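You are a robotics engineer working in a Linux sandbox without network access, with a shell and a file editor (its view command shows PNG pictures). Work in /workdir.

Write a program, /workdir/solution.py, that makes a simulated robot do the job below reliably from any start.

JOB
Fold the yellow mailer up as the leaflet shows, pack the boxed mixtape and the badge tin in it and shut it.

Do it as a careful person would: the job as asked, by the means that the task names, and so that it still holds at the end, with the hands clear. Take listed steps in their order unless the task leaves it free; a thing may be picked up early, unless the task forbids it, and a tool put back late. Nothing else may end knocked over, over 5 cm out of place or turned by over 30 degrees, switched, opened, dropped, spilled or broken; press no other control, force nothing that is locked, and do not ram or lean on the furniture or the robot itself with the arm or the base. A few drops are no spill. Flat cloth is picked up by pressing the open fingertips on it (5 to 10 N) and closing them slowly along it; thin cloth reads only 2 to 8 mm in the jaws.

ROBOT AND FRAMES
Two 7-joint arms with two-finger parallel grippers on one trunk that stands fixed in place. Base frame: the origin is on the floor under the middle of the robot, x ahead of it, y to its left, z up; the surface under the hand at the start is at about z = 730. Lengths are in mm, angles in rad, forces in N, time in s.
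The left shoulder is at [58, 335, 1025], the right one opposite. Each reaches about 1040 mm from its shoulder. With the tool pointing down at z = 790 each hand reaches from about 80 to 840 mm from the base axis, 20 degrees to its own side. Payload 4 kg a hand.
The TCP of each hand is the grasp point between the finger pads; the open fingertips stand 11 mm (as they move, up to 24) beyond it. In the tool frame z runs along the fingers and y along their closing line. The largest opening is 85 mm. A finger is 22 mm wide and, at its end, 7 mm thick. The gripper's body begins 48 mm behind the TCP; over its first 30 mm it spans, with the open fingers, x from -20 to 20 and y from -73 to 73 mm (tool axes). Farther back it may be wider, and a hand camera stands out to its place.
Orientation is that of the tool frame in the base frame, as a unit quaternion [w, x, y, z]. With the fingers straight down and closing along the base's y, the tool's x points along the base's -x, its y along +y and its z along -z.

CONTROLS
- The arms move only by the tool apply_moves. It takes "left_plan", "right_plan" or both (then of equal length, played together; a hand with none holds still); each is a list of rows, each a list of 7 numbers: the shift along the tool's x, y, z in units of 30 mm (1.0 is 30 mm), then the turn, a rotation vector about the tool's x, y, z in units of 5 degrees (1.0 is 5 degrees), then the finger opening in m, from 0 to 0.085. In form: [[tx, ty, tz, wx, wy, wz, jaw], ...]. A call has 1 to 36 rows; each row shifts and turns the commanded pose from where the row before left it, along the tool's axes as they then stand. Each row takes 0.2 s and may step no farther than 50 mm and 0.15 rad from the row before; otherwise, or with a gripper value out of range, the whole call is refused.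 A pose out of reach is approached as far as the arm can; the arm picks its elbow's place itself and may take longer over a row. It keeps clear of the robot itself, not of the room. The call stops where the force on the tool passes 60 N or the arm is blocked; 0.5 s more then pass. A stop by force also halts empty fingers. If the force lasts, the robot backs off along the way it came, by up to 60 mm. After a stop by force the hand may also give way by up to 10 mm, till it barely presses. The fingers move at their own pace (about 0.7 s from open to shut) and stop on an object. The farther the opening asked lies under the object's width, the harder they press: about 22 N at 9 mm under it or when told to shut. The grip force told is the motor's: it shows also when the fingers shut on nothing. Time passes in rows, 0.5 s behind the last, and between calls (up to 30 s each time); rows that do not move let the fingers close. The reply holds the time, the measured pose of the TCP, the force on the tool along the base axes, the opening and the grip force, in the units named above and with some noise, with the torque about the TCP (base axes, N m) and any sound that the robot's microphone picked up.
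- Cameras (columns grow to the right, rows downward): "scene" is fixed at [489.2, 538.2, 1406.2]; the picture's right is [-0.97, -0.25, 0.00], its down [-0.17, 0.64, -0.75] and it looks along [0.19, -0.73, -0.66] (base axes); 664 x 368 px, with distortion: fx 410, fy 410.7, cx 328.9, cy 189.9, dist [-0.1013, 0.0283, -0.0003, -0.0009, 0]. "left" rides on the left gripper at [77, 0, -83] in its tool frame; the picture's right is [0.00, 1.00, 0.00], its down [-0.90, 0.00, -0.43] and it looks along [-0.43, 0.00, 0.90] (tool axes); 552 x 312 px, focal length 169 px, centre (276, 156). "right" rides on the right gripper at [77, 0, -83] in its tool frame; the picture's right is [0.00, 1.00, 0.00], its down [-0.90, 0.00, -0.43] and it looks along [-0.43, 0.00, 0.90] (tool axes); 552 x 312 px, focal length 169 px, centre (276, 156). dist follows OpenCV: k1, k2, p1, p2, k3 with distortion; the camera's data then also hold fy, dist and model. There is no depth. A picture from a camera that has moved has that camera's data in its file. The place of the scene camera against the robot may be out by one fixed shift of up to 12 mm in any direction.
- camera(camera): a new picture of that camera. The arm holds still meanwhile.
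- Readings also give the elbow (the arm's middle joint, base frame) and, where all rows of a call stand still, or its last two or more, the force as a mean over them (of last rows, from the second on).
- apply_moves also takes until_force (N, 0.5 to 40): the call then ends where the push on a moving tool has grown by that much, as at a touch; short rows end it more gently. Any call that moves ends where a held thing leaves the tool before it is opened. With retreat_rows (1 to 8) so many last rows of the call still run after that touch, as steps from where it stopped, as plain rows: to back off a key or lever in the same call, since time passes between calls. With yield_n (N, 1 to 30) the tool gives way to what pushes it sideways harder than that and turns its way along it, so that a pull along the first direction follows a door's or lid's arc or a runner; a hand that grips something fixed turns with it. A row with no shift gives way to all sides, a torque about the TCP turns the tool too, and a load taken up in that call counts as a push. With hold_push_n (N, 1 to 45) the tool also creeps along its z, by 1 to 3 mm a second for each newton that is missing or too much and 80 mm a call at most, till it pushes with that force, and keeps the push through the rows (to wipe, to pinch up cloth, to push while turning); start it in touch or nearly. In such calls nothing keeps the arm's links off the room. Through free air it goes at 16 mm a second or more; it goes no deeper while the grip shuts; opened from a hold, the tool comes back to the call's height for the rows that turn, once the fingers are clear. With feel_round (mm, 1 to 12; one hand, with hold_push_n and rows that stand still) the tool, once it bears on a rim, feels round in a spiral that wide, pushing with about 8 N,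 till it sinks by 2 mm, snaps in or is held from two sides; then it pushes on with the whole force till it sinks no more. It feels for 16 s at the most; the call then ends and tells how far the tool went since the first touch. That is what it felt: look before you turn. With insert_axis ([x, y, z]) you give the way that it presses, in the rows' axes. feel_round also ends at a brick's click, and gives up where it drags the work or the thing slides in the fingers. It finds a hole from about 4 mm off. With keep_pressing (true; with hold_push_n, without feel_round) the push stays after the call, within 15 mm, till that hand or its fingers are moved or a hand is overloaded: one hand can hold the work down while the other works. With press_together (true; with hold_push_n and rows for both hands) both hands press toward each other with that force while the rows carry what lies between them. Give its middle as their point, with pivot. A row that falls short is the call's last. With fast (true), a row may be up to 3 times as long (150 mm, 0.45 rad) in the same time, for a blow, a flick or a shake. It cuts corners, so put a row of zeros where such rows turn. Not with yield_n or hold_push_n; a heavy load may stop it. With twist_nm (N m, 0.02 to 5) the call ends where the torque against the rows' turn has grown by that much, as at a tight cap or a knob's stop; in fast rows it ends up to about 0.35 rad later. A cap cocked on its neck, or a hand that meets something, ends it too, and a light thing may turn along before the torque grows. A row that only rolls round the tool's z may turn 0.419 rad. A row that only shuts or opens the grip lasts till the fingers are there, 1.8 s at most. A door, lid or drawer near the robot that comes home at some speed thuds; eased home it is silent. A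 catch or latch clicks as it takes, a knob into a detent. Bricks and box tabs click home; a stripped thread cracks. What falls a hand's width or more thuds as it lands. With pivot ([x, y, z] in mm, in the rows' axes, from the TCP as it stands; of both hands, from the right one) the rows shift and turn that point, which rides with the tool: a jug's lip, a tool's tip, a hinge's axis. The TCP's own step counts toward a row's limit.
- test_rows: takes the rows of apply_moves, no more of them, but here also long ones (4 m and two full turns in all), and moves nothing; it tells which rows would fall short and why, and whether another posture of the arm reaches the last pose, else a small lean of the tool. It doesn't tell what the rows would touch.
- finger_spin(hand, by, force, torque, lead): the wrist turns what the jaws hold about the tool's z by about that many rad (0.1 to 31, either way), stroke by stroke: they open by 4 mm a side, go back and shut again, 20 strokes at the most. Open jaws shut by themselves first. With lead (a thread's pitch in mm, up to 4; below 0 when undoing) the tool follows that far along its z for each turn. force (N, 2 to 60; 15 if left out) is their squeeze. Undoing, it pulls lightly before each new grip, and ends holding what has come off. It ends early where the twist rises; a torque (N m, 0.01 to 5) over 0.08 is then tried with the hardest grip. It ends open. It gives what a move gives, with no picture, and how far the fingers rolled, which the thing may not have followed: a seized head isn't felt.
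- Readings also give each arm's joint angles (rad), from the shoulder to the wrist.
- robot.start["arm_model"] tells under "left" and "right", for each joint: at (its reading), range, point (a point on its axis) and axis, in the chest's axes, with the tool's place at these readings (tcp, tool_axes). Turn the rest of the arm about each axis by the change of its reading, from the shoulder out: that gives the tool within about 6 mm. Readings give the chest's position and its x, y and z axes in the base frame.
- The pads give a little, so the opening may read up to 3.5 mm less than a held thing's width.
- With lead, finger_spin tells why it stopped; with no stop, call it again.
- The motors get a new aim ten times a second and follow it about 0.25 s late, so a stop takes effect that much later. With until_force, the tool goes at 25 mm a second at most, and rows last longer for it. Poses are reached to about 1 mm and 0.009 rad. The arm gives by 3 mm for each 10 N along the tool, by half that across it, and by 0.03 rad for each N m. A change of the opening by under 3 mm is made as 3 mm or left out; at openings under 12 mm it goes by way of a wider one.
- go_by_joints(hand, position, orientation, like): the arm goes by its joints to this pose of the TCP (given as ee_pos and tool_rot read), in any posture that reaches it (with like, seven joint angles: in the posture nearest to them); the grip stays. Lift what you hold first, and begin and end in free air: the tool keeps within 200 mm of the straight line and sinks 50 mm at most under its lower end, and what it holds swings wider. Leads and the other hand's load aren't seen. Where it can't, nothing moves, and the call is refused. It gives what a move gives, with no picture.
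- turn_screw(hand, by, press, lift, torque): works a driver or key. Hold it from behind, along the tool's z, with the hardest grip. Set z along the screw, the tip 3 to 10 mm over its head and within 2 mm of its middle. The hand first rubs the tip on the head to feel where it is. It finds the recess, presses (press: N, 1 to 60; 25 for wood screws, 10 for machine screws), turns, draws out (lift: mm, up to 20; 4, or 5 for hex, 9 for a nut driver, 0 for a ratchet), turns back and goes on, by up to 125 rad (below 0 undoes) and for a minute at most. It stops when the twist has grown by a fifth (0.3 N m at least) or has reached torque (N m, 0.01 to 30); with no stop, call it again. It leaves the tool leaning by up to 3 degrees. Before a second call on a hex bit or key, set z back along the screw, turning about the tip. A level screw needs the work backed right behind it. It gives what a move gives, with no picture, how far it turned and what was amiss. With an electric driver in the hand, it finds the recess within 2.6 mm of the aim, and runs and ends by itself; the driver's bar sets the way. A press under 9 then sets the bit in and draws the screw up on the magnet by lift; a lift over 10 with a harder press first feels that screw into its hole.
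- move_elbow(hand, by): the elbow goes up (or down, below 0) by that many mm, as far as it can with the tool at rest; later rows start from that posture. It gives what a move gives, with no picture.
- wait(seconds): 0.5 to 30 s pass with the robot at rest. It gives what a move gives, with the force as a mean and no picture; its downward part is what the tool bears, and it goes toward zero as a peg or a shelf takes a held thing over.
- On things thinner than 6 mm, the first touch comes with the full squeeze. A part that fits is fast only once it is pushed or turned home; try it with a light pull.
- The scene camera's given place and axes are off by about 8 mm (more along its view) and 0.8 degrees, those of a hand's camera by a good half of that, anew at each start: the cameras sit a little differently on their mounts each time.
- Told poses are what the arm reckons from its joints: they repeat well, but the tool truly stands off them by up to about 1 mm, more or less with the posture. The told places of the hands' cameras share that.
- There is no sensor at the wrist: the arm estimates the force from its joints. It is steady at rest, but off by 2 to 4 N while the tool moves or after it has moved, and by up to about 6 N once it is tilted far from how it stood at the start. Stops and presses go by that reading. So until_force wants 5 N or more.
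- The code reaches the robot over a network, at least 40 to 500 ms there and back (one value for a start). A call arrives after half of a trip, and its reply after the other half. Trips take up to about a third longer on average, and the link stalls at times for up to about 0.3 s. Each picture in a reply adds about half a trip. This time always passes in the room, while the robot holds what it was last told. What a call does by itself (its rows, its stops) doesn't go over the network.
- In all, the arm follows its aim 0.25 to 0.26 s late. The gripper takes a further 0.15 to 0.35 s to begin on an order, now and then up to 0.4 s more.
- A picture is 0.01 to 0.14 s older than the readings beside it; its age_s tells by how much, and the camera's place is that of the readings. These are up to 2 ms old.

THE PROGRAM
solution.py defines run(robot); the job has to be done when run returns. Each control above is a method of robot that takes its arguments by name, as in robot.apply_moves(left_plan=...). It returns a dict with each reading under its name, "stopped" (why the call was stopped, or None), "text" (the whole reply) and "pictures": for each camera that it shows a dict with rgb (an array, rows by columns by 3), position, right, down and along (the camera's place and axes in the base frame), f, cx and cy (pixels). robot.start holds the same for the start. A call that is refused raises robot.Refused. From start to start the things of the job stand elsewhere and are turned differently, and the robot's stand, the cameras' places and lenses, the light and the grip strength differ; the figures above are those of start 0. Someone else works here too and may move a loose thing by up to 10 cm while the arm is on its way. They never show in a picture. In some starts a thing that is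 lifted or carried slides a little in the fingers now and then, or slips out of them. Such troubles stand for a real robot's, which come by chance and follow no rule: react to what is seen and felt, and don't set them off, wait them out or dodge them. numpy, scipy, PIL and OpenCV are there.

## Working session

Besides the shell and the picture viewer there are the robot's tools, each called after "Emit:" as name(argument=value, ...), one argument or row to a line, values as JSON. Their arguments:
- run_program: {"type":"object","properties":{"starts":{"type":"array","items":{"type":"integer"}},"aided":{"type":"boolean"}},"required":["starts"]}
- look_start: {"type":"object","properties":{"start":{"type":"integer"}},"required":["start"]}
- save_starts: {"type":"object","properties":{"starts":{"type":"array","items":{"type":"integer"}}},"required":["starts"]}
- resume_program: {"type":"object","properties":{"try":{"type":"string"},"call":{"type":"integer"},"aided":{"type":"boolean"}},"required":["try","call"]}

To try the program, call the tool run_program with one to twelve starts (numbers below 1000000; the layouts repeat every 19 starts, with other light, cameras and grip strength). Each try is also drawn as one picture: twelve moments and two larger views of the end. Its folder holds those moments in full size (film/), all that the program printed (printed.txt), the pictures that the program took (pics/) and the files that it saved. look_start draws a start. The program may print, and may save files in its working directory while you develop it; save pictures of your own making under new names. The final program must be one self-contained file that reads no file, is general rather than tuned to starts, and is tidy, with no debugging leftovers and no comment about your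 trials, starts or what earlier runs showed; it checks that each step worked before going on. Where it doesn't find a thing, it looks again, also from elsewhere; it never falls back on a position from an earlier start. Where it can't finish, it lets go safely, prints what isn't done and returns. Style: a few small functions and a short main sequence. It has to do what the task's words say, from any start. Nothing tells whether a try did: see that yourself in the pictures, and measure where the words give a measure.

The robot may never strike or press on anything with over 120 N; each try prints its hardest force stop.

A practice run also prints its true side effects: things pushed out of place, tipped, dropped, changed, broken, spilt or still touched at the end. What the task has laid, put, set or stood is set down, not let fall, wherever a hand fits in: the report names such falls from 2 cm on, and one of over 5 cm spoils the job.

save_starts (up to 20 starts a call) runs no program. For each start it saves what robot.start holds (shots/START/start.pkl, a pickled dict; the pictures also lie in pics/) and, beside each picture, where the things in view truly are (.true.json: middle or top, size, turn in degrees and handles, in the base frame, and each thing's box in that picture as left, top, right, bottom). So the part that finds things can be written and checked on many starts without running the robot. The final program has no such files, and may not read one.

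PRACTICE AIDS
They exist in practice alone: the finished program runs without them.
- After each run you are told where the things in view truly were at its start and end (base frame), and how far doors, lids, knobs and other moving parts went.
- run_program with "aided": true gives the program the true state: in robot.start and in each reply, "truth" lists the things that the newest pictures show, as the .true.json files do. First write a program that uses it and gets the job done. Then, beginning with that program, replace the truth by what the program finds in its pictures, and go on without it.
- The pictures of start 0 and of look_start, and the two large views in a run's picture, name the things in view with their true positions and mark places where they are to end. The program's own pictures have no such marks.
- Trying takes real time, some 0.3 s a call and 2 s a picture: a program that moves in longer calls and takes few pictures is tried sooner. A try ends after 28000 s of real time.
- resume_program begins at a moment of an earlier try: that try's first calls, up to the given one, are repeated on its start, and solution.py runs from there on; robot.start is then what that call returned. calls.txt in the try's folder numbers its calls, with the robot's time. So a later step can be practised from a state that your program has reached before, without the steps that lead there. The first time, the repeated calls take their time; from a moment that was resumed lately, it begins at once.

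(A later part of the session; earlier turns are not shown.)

```bash
cd /workdir && cat mk.sh && wc -l src/*.py && cat src/motion.py src/main.py
```

```text
#!/bin/bash
# ./mk.sh final | ./mk.sh [tN.py]
cd /workdir; S="src/motion.py src/model.py src/vision.py src/look.py src/fold.py src/pack.py src/main.py"
if [ "$1" = final ]; then cat $S > solution.py; else cat $S src/dev.py "$@" > solution.py; fi
   68 src/dev.py
  295 src/fold.py
   68 src/look.py
   33 src/main.py
  107 src/model.py
  193 src/motion.py
  164 src/pack.py
  245 src/vision.py
 1173 total
import re

import cv2
import numpy as np
from scipy.spatial.transform import Rotation

HAND = {1: 'left', -1: 'right'}      # a side is +1 (left) or -1 (right) throughout
UP = np.array([0.0, 0.0, 1.0])
TABLE = 730.0


class Trouble(Exception):
    """A step that could not be done."""


def attempt(step, *arguments, times=3):
    """Repeat a step, which tells whether it worked, till it has."""
    if not any(step(*arguments) for _ in range(times)):
        raise Trouble('could not ' + step.__name__.replace('_', ' '))


# ---------------------------------------------------------------- poses

def turn(axis, degrees):
    axis = np.asarray(axis, float)
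    return Rotation.from_rotvec(axis / np.linalg.norm(axis) * np.radians(degrees)).as_matrix()


def aim(ahead=0.0, left=0.0, spin=0.0):
    """Tool axes: fingers down, spun about the vertical, then leant to point ahead and to the left."""
    return turn([1, 0, 0], left) @ turn([0, 1, 0], -ahead) @ turn(UP, spin) @ np.diag([-1.0, 1.0, -1.0])


def pointing(tilt, heading, spin=0.0):
    """Tool axes: fingers down and spun about the vertical, then tilted to point toward this heading."""
    return turn([*polar(1.0, heading - 90), 0.0], tilt) @ aim(spin=spin)


def inward(side, tilt, ahead=0.0):
    """Tool axes that point from this side toward the middle (and so many degrees ahead), the camera on top."""
    return pointing(tilt, -side * (90 - ahead), side * (90 + ahead))


def blend(value, start, end, first, last):
    """Goes from first to last as value goes from start to end."""
    return first + (last - first) * float(np.clip((value - start) / (end - start), 0, 1))


def polar(radius, degrees):
    return radius * np.array([np.cos(np.radians(degrees)), np.sin(np.radians(degrees))])


def finger_reach(jaw):
    """How far the fingertips stand beyond the TCP at this opening."""
    return np.sqrt(57.5 ** 2 - (jaw / 2 - 5.5) ** 2) - 33.0


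def row(start, end):
    """The row of apply_moves that leads from one goal (TCP position, tool axes, opening) to the next."""
    shift, spin = (end[0] - start[0]) @ start[1], Rotation.from_matrix(start[1].T @ end[1]).as_rotvec()
    return [float(v) for v in (*shift / 30, *np.degrees(spin) / 5, end[2] / 1000)]


class Place:
    """A frame lying on the table: x ahead, y to the left, z up from the table top."""

    def __init__(self, x, y, yaw=0.0):
        self.move_to(x, y, yaw)

    def move_to(self, x, y, yaw):
        self.pose = np.array([x, y, yaw], float)
        self.origin, self.yaw, self.axes = np.array([x, y, TABLE]), yaw, turn(UP, yaw)

    def world(self, points):
        return np.asarray(points, float) @ self.axes.T + self.origin

    def local(self, points):
        return (np.asarray(points, float) - self.origin) @ self.axes

    def tip(self, point, axes, jaw=0.0, offset=(0.0, 0.0)):
        """The goal that puts the middle of the fingertips (or a spot beside it) at this point."""
        axes = self.axes @ axes
        return self.world(point) - axes @ [*offset, finger_reach(jaw)], axes, jaw

    def touch(self, point, normal, axes):
        """The goal that sets the shut fingertips' nearest corner on a face with this outward normal."""
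        return self.tip(point, axes, 0.0, -np.clip(4 * np.asarray(normal) @ axes[:, :2], -1, 1) * (11, 7))


# ---------------------------------------------------------------- arms

class Arms:
    """Moves the hands through goals (TCP position, tool axes, opening in mm) in the base frame."""

    def __init__(self, robot):
        self.robot, self.state = robot, dict(robot.start)
        self.goal = {s: (*self.pose(s), min(self.width(s), 85.0)) for s in HAND}
        self.mounts = {s: np.zeros(6) for s in HAND}
        self.loaded, self.clicks = set(), 0

    def pose(self, side):
        w, x, y, z = self.state[HAND[side] + '_tool_rot']
        return np.array(self.state[HAND[side] + '_ee_pos'], float), Rotation.from_quat([x, y, z, w]).as_matrix()

    def width(self, side):
        return max(float(self.state[HAND[side] + '_grip_width']), 0.0)

    def tips(self, side):
        position, axes = self.pose(side)
        return position + axes[:, 2] * finger_reach(self.width(side))

    def settle(self, side):
        """Take the measured pose for the commanded one."""
        self.goal[side] = (*self.pose(side), self.goal[side][2])

    def shifted(self, side, by, jaw=None):
        position, axes, now = self.goal[side]
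        return position + by, axes, now if jaw is None else jaw

    def call(self, control, **options):
        try:
            reply = getattr(self.robot, control)(**options)
        except self.robot.Refused as refusal:
            raise Trouble(str(refusal)) from None
        self.state.update(reply)
        self.clicks += str(reply.get('heard')).count('click')
        return reply

    def steps(self, paths, step):
        """Cut paths ({side: goals}, played together) into a list of {side: goal}, each one row from the last."""
        steps = [{s: self.goal[s] for s in paths}]
        for i in range(max(map(len, paths.values()))):
            legs = {}
            for s, path in paths.items():
                (p, axes, _), (q, to_axes, jaw) = steps[-1][s], path[min(i, len(path) - 1)]
                legs[s] = p, axes, q - p, Rotation.from_matrix(axes.T @ to_axes).as_rotvec(), jaw
            n = int(np.ceil(max(max(np.linalg.norm(d) / step, np.linalg.norm(w) / 0.145, 0.5)
                                for _, _, d, w, _ in legs.values())))
            steps += [{s: (p + d * k / n, axes @ Rotation.from_rotvec(w * k / n).as_matrix(), jaw)
                       for s, (p, axes, d, w, jaw) in legs.items()} for k in range(1, n + 1)]
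        return steps[1:]

    def move(self, paths, step=48.0, carrying=False, **options):
        """Play paths together. False if ended by a touch that was asked for, or by losing what is carried."""
        steps = self.steps(paths, step)
        while steps:
            part, plans = steps[:36], {}
            for s in paths:
                goals = [self.goal[s]] + [each[s] for each in part]
                plans[HAND[s] + '_plan'] = [row(a, b) for a, b in zip(goals, goals[1:])]
            reply = self.call('apply_moves', **plans, **options)
            why = reply['stopped'] or ''.join(f'{k}: {v}' for k, v in reply.items() if 'as far as the arm can' in k)
            if not why:
                self.goal.update(part[-1])
                steps = steps[36:]
                continue
            done = min(int((re.findall(r'row (\d+)', why) or [1])[0]), len(part))
            self.goal.update(part[done - 1])
            for s in HAND:
                self.settle(s)
            if 'left the tool' in why and not carrying:      # only a flap that sprang out of the fingers
                rest = steps[done:]
                steps = self.steps({s: [each[s] for each in rest] for s in paths}, step) if rest else []
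            elif 'left the tool' in why or 'as much as was asked' in why:
                return False
            else:
                raise Trouble(why)
        return True

    def travel(self, paths):
        """A move that ends in free air, where the commanded pose can be squared with the measured one."""
        self.move(paths)
        for s in paths:
            if np.linalg.norm(self.pose(s)[0] - self.goal[s][0]) > 2.0:
                self.settle(s)

    def press(self, side, newtons):
        """Come down on what lies just under the hand, and stay pressed on it."""
        if self.move({side: [self.shifted(side, -22 * UP)]}, step=5, until_force=6):
            raise Trouble('nothing under the hand to hold')
        down = [float(v) for v in -self.goal[side][1][2]]
        self.move({side: [self.goal[side]] * 5}, hold_push_n=newtons, keep_pressing=True, insert_axis=down)
        self.settle(side)

    def rise(self, side, height):
        """Draw the hand back along its fingers till it is this high over the table."""
        position, axes, _ = self.goal[side]
        way = UP if axes[2, 2] > -0.8 else axes[:, 2] / axes[2, 2]
        if position[2] < TABLE + height:
            self.travel({side: [self.shifted(side, way * (TABLE + height - position[2]))]})

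    def view(self, side):
        return View(self.call('camera', camera=HAND[side])['pictures'][HAND[side]], self.mounts[side])


# ---------------------------------------------------------------- the job

def stand_clear(arms):
    """Set down what a hand still holds, open both hands and take them up and away."""
    for side in HAND:
        try:
            if side in arms.loaded:
                arms.move({side: [arms.shifted(side, -100 * UP)]}, step=5, until_force=8)
            arms.move({side: [arms.shifted(side, 0, min(arms.width(side) + 10, 85))] * 2})
            arms.rise(side, 230)
            arms.travel({side: [Place(520, 280 * side).tip((0, 0, 260), inward(side, 20), 85)]})
        except Trouble as trouble:
            print(f'The {HAND[side]} hand could not withdraw: {trouble}')


def run(robot):
    arms = Arms(robot)
    left_to_do = ['fold the mailer', 'pack the mixtape', 'pack the badge tin', 'shut the mailer']
    try:
        box, edge, views = survey(arms)
        spots = {kind: Place(edge.origin[0] + 185, 380 * kind.side) for kind in (Mixtape, Tin)}
        things = [set_aside(arms, measure_thing(views, kind) or find(arms, kind), spots[kind]) for kind in spots]
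        fold_tray(arms, box, edge)
        left_to_do.pop(0)
        for thing in things:
            pack(arms, box, thing, spots[type(thing)])
            left_to_do.pop(0)
        shut(arms, box)
    except Trouble as trouble:
        print(f'Stopped: {trouble}. Not done: {", ".join(left_to_do)}.')
    stand_clear(arms)
```

```bash
cd /workdir && cat src/pack.py src/look.py
```

```text
# ---------------------------------------------------------------- the things to pack

def within_reach(side, goal):
    wrist = goal[0] - 309 * goal[1][:, 2]
    return np.linalg.norm(wrist - (58, 335 * side, 1025)) < 705


def approach(arms, thing, hover, heights):
    """Come down toward a thing, looking at it from each height. False if it is no longer as and where it was."""
    side = thing.side
    for height in heights:
        arms.travel({side: [hover(height)]})
        seen = measure_thing([arms.view(side)], type(thing), thing)
        if not seen or seen.standing != thing.standing or np.linalg.norm(seen.origin - thing.origin) > 12:
            return False
        thing.move_to(*seen.pose[:2], thing.yaw + (seen.yaw - thing.yaw + 90) % 180 - 90)
    return True


def close_on(arms, side, grip, width, lift):
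    """Go to the grip with open fingers, shut them and lift. False if they meet something or hold nothing."""
    if arms.move({side: [grip(85)]}, step=5, until_force=8):
        arms.move({side: [grip(85)] + [grip(0)] * 5})
        arms.loaded.add(side)
        if abs(arms.width(side) - width) < 5 and carry(arms, side, [arms.shifted(side, lift * UP)]):
            return True
    let_go(arms, side)
    return False


def carry(arms, side, path, step=30.0):
    """Move with a thing in the hand. False if it has slipped out."""
    width = arms.width(side)
    if not arms.move({side: path}, step=step, carrying=True) or arms.width(side) < width - 8:
        arms.loaded.discard(side)
    return side in arms.loaded


def let_go(arms, side):
    arms.move({side: [arms.shifted(side, 0, 85)] * 2})
    arms.loaded.discard(side)


def lay_down(arms, tape, spot):
    """Take the upright mixtape by its faces, lean it far over at this spot and let it sink flat with one finger."""
    def leaning(place, tilt, jaw, lift=0.0, back=0.0):
        x, z = polar(8.5, tilt) + polar(44 + back, 90 + tilt)
        return *place.tip((x - 8.5, 0, z + lift), aim(ahead=tilt, spin=90), 17)[:2], jaw
    tilt = next((t for t in range(0, 40, 3) if within_reach(1, leaning(tape, t, 0))), 39)
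    arms.travel({1: [leaning(tape, tilt, 85, back=130)]})
    if (approach(arms, tape, lambda back: leaning(tape, tilt, 85, back=back), (90, 42))
            and close_on(arms, 1, lambda jaw: leaning(tape, tilt, jaw), 17, 18)):
        foot = Place(*spot.pose + (42, 0, 0))
        if carry(arms, 1, [leaning(foot, 20, 0, 18), leaning(foot, 58, 0, 10)]):
            arms.move({1: [leaning(foot, 58, 0)]}, step=5, carrying=True, until_force=6)
            arms.move({1: [leaning(foot, 58, 36)] * 3 + [leaning(foot, 58, 36, -2, 45)]}, step=10)
            arms.loaded.discard(1)
            arms.travel({1: [leaning(foot, 58, 85, 40, 60), spot.tip((0, 0, 120), inward(1, 0), 85)]})
            tape.move_to(*spot.pose)
        else:
            let_go(arms, 1)


def drag(arms, thing, spot):
    """Press the shut fingertips on a lying thing and draw it over the table to this spot."""
    side, way = thing.side, thing.origin - spot.origin
    axes = inward(side, 35, np.clip(np.degrees(np.arctan2(way[0], -side * way[1])), 0, 90))

    def over(place, height, back=0.0, jaw=0.0):
        return Place(*place.origin[:2]).tip((thing.size[2] + height) * UP - back * axes[:, 2], axes, jaw, FAR)
    if approach(arms, thing, lambda back: over(thing, 10, back, 85), (120, 45)):
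        arms.travel({side: [over(thing, 10, 45)] * 3 + [over(thing, 10)]})
        if not arms.move({side: [over(thing, -12)]}, step=5, until_force=5):
            arms.move({side: [over(thing, -4), over(spot, -4)]}, step=15)
            thing.move_to(*spot.origin[:2], thing.yaw)
        arms.travel({side: [arms.shifted(side, 40 * UP)]})


def flat_grip(thing, jaw, height=0.0):
    """The goal that holds a lying thing across its width, by the upper part of its edges."""
    return *thing.tip((0, 0, thing.size[2] - 10 + height), inward(thing.side, 0), thing.size[0])[:2], jaw


def can_grip(box, thing):
    """Whether a lying thing is within reach, and far enough from the mailer for the hand and its camera."""
    x, y, _ = box.local(thing.origin)
    return within_reach(thing.side, flat_grip(thing, 0, 30)) and (x > 155 or thing.side * y > 240)


def take_flat(arms, thing):
    if thing.yaw > 60:
        thing.move_to(*thing.pose - (0, 0, 180))
    return (approach(arms, thing, lambda height: flat_grip(thing, 85, height), (90, 24))
            and close_on(arms, thing.side, lambda jaw: flat_grip(thing, jaw), thing.size[0], 15))


def set_aside(arms, thing, spot):
    """See to it that a thing lies flat and out of the way of the folding. Gives it as it then lies."""
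    for _ in range(7):
        if thing.standing:
            lay_down(arms, thing, spot)
        elif thing.side * thing.origin[1] - thing.size[1] / 2 > blend(thing.origin[0], 620, 660, 240, 185):
            return thing
        else:
            drag(arms, thing, spot)
        thing = find(arms, type(thing), thing)
    raise Trouble(f'could not set the {thing.name} aside')


def put_in(arms, box, thing):
    """Lower what the hand holds into the mailer, leaning it clear of the lid, and let go just over the floor."""
    side, width, (lowered, left) = thing.side, thing.size[0], thing.berth

    def holding(rise, y=lowered, ahead=0.0):
        x, z = polar(rise, 99)
        return *box.tip((4 + x + ahead, y, 22 + z), aim(ahead=9, spin=90 * side), width)[:2], 0
    ahead = min(box.local(thing.origin)[0], 150)
    path = [holding(5, 300 * side, ahead), holding(5, 300 * side), holding(55, 230 * side), holding(55), holding(35)]
    if carry(arms, side, path):
        arms.move({side: [holding(-4)]}, step=5, carrying=True, until_force=8)
        arms.move({side: [arms.shifted(side, (left - lowered) * box.axes[:, 1])]}, step=5, carrying=True)
    arms.move({side: [arms.shifted(side, 0, width + 6)] * 4})
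    arms.loaded.discard(side)
    arms.rise(side, 130)


def inside(box, thing):
    return np.all(np.abs(box.local(thing.origin)[:2]) < (52, 100))


def packed(arms, box, kind):
    """Whether the thing is seen lying in the mailer."""
    inspect(arms, box, [kind.side])
    expected = kind(*box.world((4, kind.berth[1], 0))[:2], box.yaw, on=CARD)
    for x in (-160, -80):
        arms.travel({kind.side: [box.tip((x, kind.side * 160, 205), inward(kind.side, 35))]})
        thing = measure_thing([arms.view(kind.side)], kind, expected, CARD)
        if thing and inside(box, thing):
            return not thing.standing
    return False


def pack(arms, box, thing, spot):
    """One hand holds the tray while the other sets the thing in it."""
    side, kind = thing.side, type(thing)
    hold_wall(arms, box, -side)
    inspect(arms, box, [side])
    for _ in range(8):
        thing = find(arms, kind, thing)
        if inside(box, thing):
            break
        if thing.standing:
            lay_down(arms, thing, spot)
        elif not can_grip(box, thing):
            drag(arms, thing, spot)
        elif take_flat(arms, thing):
            put_in(arms, box, thing)
            if packed(arms, box, kind):
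                leave_wall(arms, box, -side)
                inspect(arms, box, HAND)
                return
    raise Trouble(f'could not pack the {kind.name}')


# ---------------------------------------------------------------- looking

POSTURE = [-0.15, 0.5, -0.75, 1.36, 0.33, 1.42, 2.4]      # leaves the wrist room to turn its camera inward


def overview(side, height=0.0):
    return np.array([510, 180 * side, 1050 + height]), aim(ahead=20, spin=10 * side), 0


def survey(arms):
    """Set the hands' cameras right by the blank and their fingers. Gives the blank, the table's edge and the views."""
    for s in HAND:
        position, axes, _ = overview(s)
        x, y, z, w = Rotation.from_matrix(axes).as_quat().tolist()
        arms.call('go_by_joints', hand=HAND[s], position=position.tolist(), orientation=[w, x, y, z], like=POSTURE)
        arms.settle(s)

    def flat(values):
        return Mailer(*values).faces()
    for height in (0, 40, 80):
        arms.mounts = {s: np.zeros(6) for s in HAND}
        arms.travel({s: [overview(s, height)] for s in HAND})
        views = [arms.view(s) for s in HAND]
        arms.travel({s: [(np.array([650, 290 * s, 980.0 + height]), inward(s, 45), 56)] * 3 for s in HAND})
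        views += [arms.view(s) for s in HAND]
        pads = [(view, 'black', lambda _, faces=finger_pads(*arms.pose(s), arms.width(s)): faces)
                for s, view in zip(HAND, views[2:])]
        fit(pads, [], [], arms.mounts.values(), reaches=(12, 8, 5))
        blank = [(view, 'yellow', flat) for view in views]
        pose = search(views[:2], Mailer(650, 0), 240, np.arange(-60, 61, 5))
        pose = fit(blank, pose, [50, 50, 20], reaches=(10, 7, 5))
        pose = fit(blank + pads, pose, [50, 50, 20], arms.mounts.values(), reaches=(7, 5, 3, 3, 2, 2))
        edge = table_edge(views[2:])
        if edge and min(match([view], 'yellow', flat(pose)) for view in views) > 0.9:
            return Mailer(*pose), edge, views
    raise Trouble('the flat mailer is not to be seen')


def inspect(arms, box, sides, made=()):
    """Look at the mailer from these sides and note where it is. Tells whether the folds just made have held."""
    made = dict(made)
    for x, y, z in ((-160, 160, 205), (-180, 200, 270), (-20, 240, 330)):
        arms.travel({s: [box.tip((x, s * y, z), inward(s, 35))] for s in sides})
        seen = measure_mailer([arms.view(s) for s in sides], box, made)
        if seen:
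            box.move_to(*seen.pose)
            box.folds = seen.folds
            return all(seen.folds[name] == angle for name, angle in made.items())
    raise Trouble('the mailer is not to be seen')


def find(arms, kind, near=None):
    """Look for a thing from above the place where it was last seen, then from farther off."""
    side = kind.side
    lookouts = [Place(600, 330 * side).tip((0, 0, 300), inward(side, 15)), overview(side),
                Place(690, 260 * side).tip((0, 0, 300), inward(side, 35)), overview(side, 100)]
    if near:
        over = Place(min(near.origin[0], 690), side * np.clip(side * near.origin[1], 270, 420))
        lookouts.insert(0, over.tip((0, 0, 220), inward(side, 0), 85))
    arms.rise(side, 210)
    for goal in lookouts:
        arms.travel({side: [goal]})
        thing = measure_thing([arms.view(side)], kind, near)
        if thing:
            return thing
    raise Trouble(f'the {kind.name} is not to be seen')
```

```bash
cd /workdir && cat src/fold.py src/model.py
```

```text
# ---------------------------------------------------------------- folding

FAR, NEAR = (-11, 0), (11, 0)      # the fingertips' corners far from and near to the hand's camera
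EARS = ('front ear', 'back ear')


def slide_blank(arms, box, goal):
    """Cage the flat blank by two corners between an ear and a side flap, and slide it to this place."""
    def pulled(side):
        return 1 if (box.world((0, side * 154, 0)) - goal.world((0, side * 154, 0))) @ box.axes[:, 0] > -1 else -1

    def corner(place, side, gap, height):
        end = pulled(side)
        return place.tip((end * (52.5 + gap), side * (159 + gap), height),
                         aim(ahead=10 * (end > 0), spin=90 * side), 0, (0, 7 * side * end))
    arms.travel({s: [corner(box, s, 7, 110), corner(box, s, 7, 10)] for s in HAND})
    seen = measure_mailer([arms.view(s) for s in HAND], box, {})
    if seen and np.abs(seen.pose - box.pose).max() < 6:
        arms.move({s: [corner(box, s, 7, -1), corner(box, s, 0, -1)] for s in HAND}, step=10)
        between = [Place(*box.pose + k * (goal.pose - box.pose)) for k in (0.25, 0.5, 0.75, 1)]
        arms.move({s: [corner(place, s, 0, -1.5) for place in between] for s in HAND}, step=14)
        arms.travel({s: [corner(goal, s, 5, 1), corner(goal, s, 5, 30)] for s in HAND})
        box.move_to(*goal.pose)
    inspect(arms, box, HAND)
    return lies_at(box, goal)


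def lies_at(box, goal):
    return np.all(np.abs(box.pose - goal.pose) < (3.5, 15, 2.5))


def fold_back_wall(arms, box, goal):
    """Rock the blank on the table's edge to get a finger under the lid, then sweep the lid over."""
    if not lies_at(box, goal):
        arms.rise(-1, 100)
        attempt(slide_blank, arms, box, goal, times=4)
    rock, hold, under = aim(ahead=45), aim(ahead=70), inward(1, 62)
    arms.travel({-1: [box.tip((-90, 40, 70), rock, 0, NEAR), box.tip((-90, 40, 10), rock, 0, NEAR)],
                 1: [box.tip((155, 150, 70), under), box.tip((155, 150, 12), under)]})
    arms.move({-1: [box.tip((-88, 40, -16), rock, 0, NEAR)]}, step=10)
    arms.move({1: [box.tip((155, 102, 12), under)]})
    arms.travel({-1: [box.tip((-90, 40, 20), rock, 0, NEAR), box.tip((-4, 55, 16), hold, 0, NEAR)]})
    arms.press(-1, 28)

    def behind(angle):
        x, z = polar(blend(angle, 90, 140, 105, 75), angle) + polar(14, angle - 90)
        return box.tip((52.5 + x, blend(angle, 15, 50, 102, 75), z),
                       inward(1, blend(angle, 15, 50, 62, 80), blend(angle, 40, 90, 0, -15)))
    arms.move({1: [behind(a) for a in range(20, 161, 10)]})
    arms.call('wait', seconds=4)
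    arms.travel({1: [behind(a) for a in range(135, 59, -15)] + [box.tip((130, 175, 100), inward(1, 70)),
                                                                box.tip((0, 190, 200), inward(1, 45))]})
    return inspect(arms, box, [1], {'back': 86})


def fold_front_wall(arms, box):
    """Come under the overhanging front wall and fold it far over."""
    hold, under = aim(left=-45, ahead=9), aim(ahead=50)
    arms.travel({1: [box.tip((-15, 190, 130), hold)]})
    arms.travel({-1: [arms.shifted(-1, 25 * UP), box.tip((-110, -20, 40), under, 0, FAR)]})
    arms.travel({1: [box.tip((-5, 52, 70), hold), box.tip((16, 52, 16), hold)],
                 -1: [box.tip((-110, -20, 0), under, 0, FAR), box.tip((-110, -20, -20), under, 0, FAR)]})
    arms.press(1, 32)

    def outside(angle):
        x, z = polar(blend(angle, 40, 90, 36, 42), 180 - angle) + polar(1.5, 270 - angle)
        return box.tip((x - 52.5, -20, z + 1.5), aim(ahead=blend(angle, 80, 155, 50, 15)), 0, FAR)
    arms.move({-1: [box.tip((-84, -20, -20), under, 0, FAR)] + [outside(a) for a in range(5, 171, 15)]})
    arms.call('wait', seconds=4)
    arms.travel({-1: [outside(a) for a in range(135, 59, -25)] + [box.tip((-90, -60, 90), aim(ahead=30))]})
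    box.folds.update({(ear, s): -20 for ear in EARS for s in HAND})
    return inspect(arms, box, [-1], {'front': 88})


def fold_ears(arms, box, side):
    """Sweep each ear of this side round its corner till it nearly lies on its wall."""
    for end in (-1, 1):
        axes = aim(left=-32 * side, ahead=4 + 8 * end)

        def spot(out, within, height=10):
            return box.tip((end * (54 - within), side * (100 + out), height), axes)
        sweep = [spot(41, 8), spot(28, 22), spot(8, 28), spot(-12, 32), spot(-24, 30), spot(-30, 22)]
        arms.move({side: [spot(72, -42, 30), spot(72, -42), spot(42, -42)] + sweep + [sweep[-1]] * 5})
        arms.travel({side: [spot(-24, 30), spot(-5, 34), spot(25, 38), spot(72, 30, 20)]})
    return inspect(arms, box, [side], {(ear, side): 88 for ear in EARS})


def hold_floor(arms, box, side):
    axes = aim(left=-12 * side, ahead=14)
    arms.travel({side: [box.tip((0, side * 200, 85), axes), box.tip((0, side * 36, 80), axes),
                        box.tip((8, side * 36, 14), axes)]})
    arms.press(side, 30)


def leave_floor(arms, box, side):
    up = 90 * UP - 8 * box.axes[:, 0]
    arms.travel({side: [arms.shifted(side, up), arms.shifted(side, up + box.axes[:, 1] * side * 170)]})


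def straighten_walls(arms, box, side):
    """Push the front wall and the lid upright again."""
    front = [box.tip((x, side * y, z), aim(ahead=15), 0, FAR) for x, y, z in (
        (-60, 170, 70), (-80, 60, 70), (-75, 60, 38), (-50, 60, 38), (-50, 60, 38), (-70, 60, 38), (-70, 60, 70))]
    arms.move({side: front + [box.tip((-10, side * 200, 80), inward(side, 60))]})
    arms.move({side: [box.tip((x, side * y, 100), inward(side, 80, -12)) for x, y in (
        (110, 170), (110, 100), (90, 80), (54, 80), (54, 80), (85, 80), (90, 170))] + [
        box.tip((0, side * 190, 200), inward(side, 45))]})
    return inspect(arms, box, [side], {'front': 90, 'back': 88})


def raise_side(arms, box, side, edge):
    """Come under the side flap where it overhangs, and stand it up against the ears."""
    clear = np.clip(-edge.local(box.world((0, side * 190, 0)))[0] + 30, -6, 0)

    def spot(x, y, z, ahead=28):
        return box.tip((x, side * y, z), inward(side, 50, ahead), 0, NEAR)

    def rising(angle):
        y, z = polar(88, angle) + polar(1.5, angle - 90)
        return spot(blend(angle, 18, 45, -36, -16), 103.2 + y, 1.5 + z, blend(angle, 18, 60, 28, 0))
    arms.travel({side: [spot(-30, 226, 60), spot(-48, 222, 22), spot(clear - 48, 220, -10)]})
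    arms.move({side: [spot(clear - 42, 190, -10), spot(clear - 40, 189, 22)] + [rising(a) for a in range(18, 91, 12)]})


def double_wall(side):
    return {('outer', side): 90, ('top', side): 93, ('inner', side): 87}


def astride(box, side, height, jaw=0.0):
    """The goal with a finger on either face of a side wall."""
    return box.tip((0, side * 99.5, height), aim(ahead=8), jaw)


def roll_wall(arms, box, side):
    """Roll the inner wall over with one finger, the other staying outside, and pinch the two walls."""
    jaw = 50

    def rolling(angle):
        y, z = polar(blend(angle, 180, 230, 38, 35), angle) + polar(2, angle - 90)
        return box.tip((0, side * (blend(angle, 120, 250, 103.2, 96.2) + y), 50.5 + z),
                       aim(left=-side * blend(angle, 135, 225, 42, 0), ahead=8), jaw,
                       (0, -side * (jaw / 2 + blend(angle, 120, 160, 7, 0))))
    arms.move({side: [rolling(a) for a in (85, 85, *range(105, 241, 15))] + [astride(box, side, 14)] * 4})
    for height in (19, 22, 25):      # rising lets jammed tabs slide over the floor
        if arms.width(side) > 12:
            arms.move({side: [astride(box, side, height)] * 3})


def latch_wall(arms, box, side, pinch):
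    """Slide a light pinch down the walls, which draws the tabs into their slots, then press on the top."""
    def path(*heights, jaw=0.0):
        return {side: [astride(box, side, height, jaw) for height in heights]}
    arms.move({side: [arms.shifted(side, 0, 22)] * 2})
    if not arms.move(path(30, jaw=22), step=6, until_force=15):
        raise Trouble('the side wall has sprung open')
    arms.move(path(30, 30, 30, 30, 30, 8, 8, jaw=pinch), step=4)
    pinched = 7.5 < arms.width(side) < 12
    arms.travel(path(8, 8, 8, 64, jaw=24))
    if pinched:
        arms.move(path(62, 62, 62, 48, 42, 36, 36))
        arms.travel(path(62))


def fold_side_wall(arms, box, side, edge):
    arms.clicks = 0
    raise_side(arms, box, side, edge)
    roll_wall(arms, box, side)
    for pinch in (6.5, 8.0, 5.0):
        latch_wall(arms, box, side, pinch)
        if arms.clicks >= 2:
            break
    arms.travel({side: [astride(box, side, 80)]})
    return inspect(arms, box, [side], double_wall(side))


def holds_card(arms, side):
    return 1 < arms.width(side) < 6


def slide_tray(arms, box, goal):
    """Take the upright lid from above and slide the tray to where it stands wholly on the table."""
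    def over(place, z, jaw, x=54, y=-10):
        return place.tip((x, y, z), inward(1, 0), jaw)
    arms.travel({1: [over(box, 220, 70, 0, 140), over(box, 220, 70), over(box, 190, 70)]})
    arms.move({1: [over(box, 145, 70)] + [over(box, 136, 0)] * 5})
    if holds_card(arms, 1):
        arms.move({1: [over(goal, 136, 0)]}, step=15)
        box.move_to(*goal.pose)
    arms.travel({1: [over(box, 136, 40)] * 3 + [over(box, 216, 40), over(box, 216, 0, y=190)]})
    inspect(arms, box, HAND)
    return np.all(np.abs(box.pose - goal.pose) < (14, 35, 10))


def fold_tray(arms, box, edge):
    """The leaflet's first steps, with the blank overhanging the table's edge so that fingers get under its panels."""
    attempt(fold_back_wall, arms, box, Place(*edge.pose + (27, 0, 0)))
    attempt(fold_front_wall, arms, box, times=2)
    attempt(fold_ears, arms, box, -1)
    attempt(straighten_walls, arms, box, -1)
    attempt(fold_side_wall, arms, box, -1, edge, times=1)
    leave_floor(arms, box, 1)
    hold_floor(arms, box, -1)
    inspect(arms, box, [1])
    attempt(fold_ears, arms, box, 1)
    attempt(fold_side_wall, arms, box, 1, edge, times=1)
    leave_floor(arms, box, -1)
    if not inspect(arms, box, HAND, double_wall(1) | double_wall(-1)):
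        raise Trouble('a side wall has sprung open')
    attempt(slide_tray, arms, box, Place(*edge.pose + (70, 0, 0)))


# ---------------------------------------------------------------- shutting

def beside_lid(box, side, x, y, jaw):
    return box.tip((x, side * y, 112), inward(side, 75), jaw)


def come_beside(arms, box, side, x):
    arms.travel({side: [box.tip((0, side * 190, 180), inward(side, 50), 44), beside_lid(box, side, x, 160, 44)]})


def fold_tuck(arms, box):
    """The right hand holds the lid by its edge while the left bends the tuck flap far over."""
    axes = inward(1, 10)

    def behind(angle, into=0.0):
        normal = polar(1.0, angle)
        x, z = polar(30, 90 + angle) + (1.5 - into) * normal
        return box.touch((53 + x, -40, 153.5 + z), (normal[0], 0, normal[1]), axes)
    come_beside(arms, box, -1, 54)
    arms.move({-1: [beside_lid(box, -1, 54, 76, 44)] + [beside_lid(box, -1, 54, 76, 0)] * 5})
    if holds_card(arms, -1):
        arms.travel({1: [box.tip((0, 40, 220), axes), box.tip((75, -40, 215), axes), behind(0, -10)]})
        arms.move({1: [behind(a, 1 + a / 40) for a in (*range(0, 141, 20), 140, 140)]}, step=14)
        arms.travel({1: [behind(a) for a in (120, 100, 80, 60)] + [box.tip((30, 0, 205), axes)]})
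    arms.travel({-1: [arms.shifted(-1, 0, 30)] * 3 + [beside_lid(box, -1, 54, 170, 44)]})
    return inspect(arms, box, HAND, {'tuck': 70})


def fold_wing(arms, box, side):
    """While the other hand holds the tuck flap, sweep the wing over with one finger and pinch it against the lid."""
    def on_tuck(out, jaw=44):
        x, z = polar(out, 160)
        return box.tip((53 + x, 0, 153.5 + z), aim(ahead=70, spin=-90 * side), jaw)

    def behind(angle):
        y, x = polar(24, -angle) + polar(4.5, 90 - angle)
        return beside_lid(box, side, 79.5 + x, 92 + y, 44)
    arms.travel({-side: [on_tuck(90), on_tuck(60)]})
    arms.move({-side: [on_tuck(12)] + [on_tuck(12, 0)] * 5})
    if holds_card(arms, -side):
        come_beside(arms, box, side, 100)
        arms.move({side: [behind(a) for a in (-25, *range(0, 141, 20))] + [beside_lid(box, side, 51, 68, 8)] * 6})
        arms.travel({side: [beside_lid(box, side, 48, 70, 30)] * 3 + [beside_lid(box, side, 45, 170, 50)]})
    arms.travel({-side: [arms.shifted(-side, 0, 30)] * 3 + [on_tuck(90)]})
    return inspect(arms, box, HAND, {('wing', side): 92})


def hold_wall(arms, box, side):
    """Lay both fingertips on the top of a side wall, clear of the lid's way."""
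    axes = inward(side, 82)
    arms.travel({side: [box.tip((0, side * 160, 85), axes, 50, FAR), box.tip((0, side * 99.5, 62), axes, 50, FAR)]})
    arms.press(side, 36)


def leave_wall(arms, box, side):
    axes = inward(side, 82)
    arms.travel({side: [arms.shifted(side, 45 * UP), box.tip((-20, side * 170, 110), axes, 50, FAR)]})


def shut_lid(arms, box):
    """Bring the lid down, one finger on it and one bending the tuck flap in behind the front wall."""
    axes, jaw = aim(ahead=15, spin=90), 36

    def front_finger(*points):
        return [box.tip((x, 0, z), axes, jaw, (0, jaw / 2)) for x, z in points]
    hold_wall(arms, box, -1)
    inspect(arms, box, [1])
    arms.travel({1: front_finger((40, 205), (76, 190), (76, 142))})
    arms.move({1: front_finger((31, 136), (3, 120), (-13, 106), (-54, 104), (-54, 104), (-50, 92), (-35, 84),
                               (-35, 84), (-36, 68), (-38, 60))}, step=12)
    arms.move({1: front_finger((-62, 58), (-62, 58), (-64, 41), (-64, 38), (-64, 38))}, step=12)
    down = arms.tips(1)[2] < TABLE + 49
    arms.travel({1: front_finger((-66, 110))})
    leave_wall(arms, box, -1)
    return inspect(arms, box, HAND, {'lid': 90, 'tuck': 90}) and down


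def shut(arms, box):
    attempt(fold_tuck, arms, box)
    for side in HAND:
        attempt(fold_wing, arms, box, side)
    attempt(shut_lid, arms, box)


# ---------------------------------------------------------------- the mailer

def mirrored(half):
    return half + [(x, -y) for x, y in half[::-1]]


def mailer_panels():
    """Name: (parent, a point on the crease, the way out from the crease, outline), all as the blank lies flat.

    The blank's frame has its origin in the middle of the floor, x toward the lid and y to the left."""
    corner = [(226 + 20 * np.sin(a), 67 + 20 * np.cos(a)) for a in np.radians([0, 22, 45, 68, 90])]
    ear = [(55.5, 100), (55.5, 147), (83.5, 147), (98, 122), (100, 100)]
    wing = [(104, 92), (107, 103), (115, 114), (128, 123), (147, 130.5), (183, 130.5), (197, 92)]
    panels = {
        'floor': (None, (0, 0), (1, 0), mirrored([(-52.5, 103.2), (52.5, 103.2)])),
        'front': ('floor', (-52.5, 0), (-1, 0), mirrored([(-101.5, 100), (-52.5, 100)])),
        'back': ('floor', (52.5, 0), (1, 0), mirrored([(52.5, 100), (101.5, 100)])),
        'lid': ('back', (101.5, 0), (1, 0), mirrored([(101.5, 92), (204.5, 92)])),
        'tuck': ('lid', (204.5, 0), (1, 0), mirrored([(204.5, 87)] + corner)),
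    }
    for s in HAND:
        def strip(near, far, half):
            return [(-half, near), (-half, far), (half, far), (half, near)]
        for name, parent, crease, outline in (
                ('outer', 'floor', 103.2, strip(103.2, 152.3, 52.5)),
                ('top', ('outer', s), 152.3, strip(152.3, 159.2, 50)),
                ('inner', ('top', s), 159.2, strip(159.2, 205.5, 49)),
                ('front ear', 'front', 100, [(-x, y) for x, y in ear]),
                ('back ear', 'back', 100, ear),
                ('wing', 'lid', 92, wing)):
            panels[name, s] = (parent, (0, s * crease), (0, s), [(x, s * y) for x, y in outline])
    return panels


PANELS = mailer_panels()
CARD = 3.0


def panel_frames(folds):
    """For each panel, the turn and shift that take it from the flat blank to where these folds (degrees) put it."""
    frames = {None: (np.eye(3), np.zeros(3))}
    for name, (parent, crease, out, _) in PANELS.items():
        axes, shift = frames[parent]
        fold, pivot = turn([out[1], -out[0], 0], folds.get(name, 0.0)), np.array([*crease, CARD / 2])
        frames[name] = axes @ fold, shift + axes @ (pivot - fold @ pivot)
    return frames


def block(outline, low, high):
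    """The faces of a prism, top and bottom first, each with its corners running anticlockwise from outside."""
    outline = list(outline)[::1 if cv2.contourArea(np.float32(outline), oriented=True) > 0 else -1]
    faces = [[(*p, high) for p in outline], [(*p, low) for p in outline[::-1]]]
    faces += [[(*p, low), (*q, low), (*q, high), (*p, high)] for p, q in zip(outline, outline[1:] + outline[:1])]
    return [np.array(face, float) for face in faces]


def rectangle(x, y):
    return [(x / 2, -y / 2), (x / 2, y / 2), (-x / 2, y / 2), (-x / 2, -y / 2)]


class Mailer(Place):
    """Where the mailer's floor lies, and how far its panels are folded."""
    cards = {name: block(panel[3], 0.4, CARD - 0.4)[:2] for name, panel in PANELS.items()}   # cut edges are not yellow

    def __init__(self, x, y, yaw=0.0, folds=()):
        super().__init__(x, y, yaw)
        self.folds = dict(folds)

    def faces(self):
        return [self.world(face @ axes.T + shift)
                for name, (axes, shift) in panel_frames(self.folds).items() for face in self.cards.get(name, ())]


class Mixtape(Place):
    """Its length lies along y. It stands on a long edge or lies flat, on the table or on something this high."""
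    name, colour, side, size = 'mixtape', 'pink', 1, (69.0, 109.0, 17.0)
    berth = 28, 28      # along the mailer's y: where it is lowered, and where it is left
    postures = [(yaw, standing) for yaw in range(-90, 90, 10) for standing in (False, True)]

    def __init__(self, x, y, yaw=0.0, standing=False, on=0.0):
        super().__init__(x, y, (yaw + 90) % 180 - 90)
        self.standing, self.on = standing, on

    def faces(self):
        across, length, high = self.size[::-1] if self.standing else self.size
        return [self.world(face) for face in block(rectangle(across, length), self.on, self.on + high)[::2]]


class Tin(Place):
    name, colour, side, size = 'badge tin', 'blue', -1, (50.0, 50.0, 21.0)
    berth = -61, -53
    postures = [(0, False)]

    def __init__(self, x, y, yaw=0.0, standing=False, on=0.0):
        super().__init__(x, y)
        self.standing, self.on = False, on

    def faces(self):
        """Only its lid looks blue."""
        return [self.world([(*polar(self.size[0] / 2, a), self.on + self.size[2] - 3) for a in range(0, 360, 24)])]


def finger_pads(position, axes, jaw):
    pad = block(rectangle(22, 7), finger_reach(jaw) - 33, finger_reach(jaw))
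    return [position + (face + (0, s * (jaw / 2 + 3.5), 0)) @ axes.T for s in HAND for face in pad]
```

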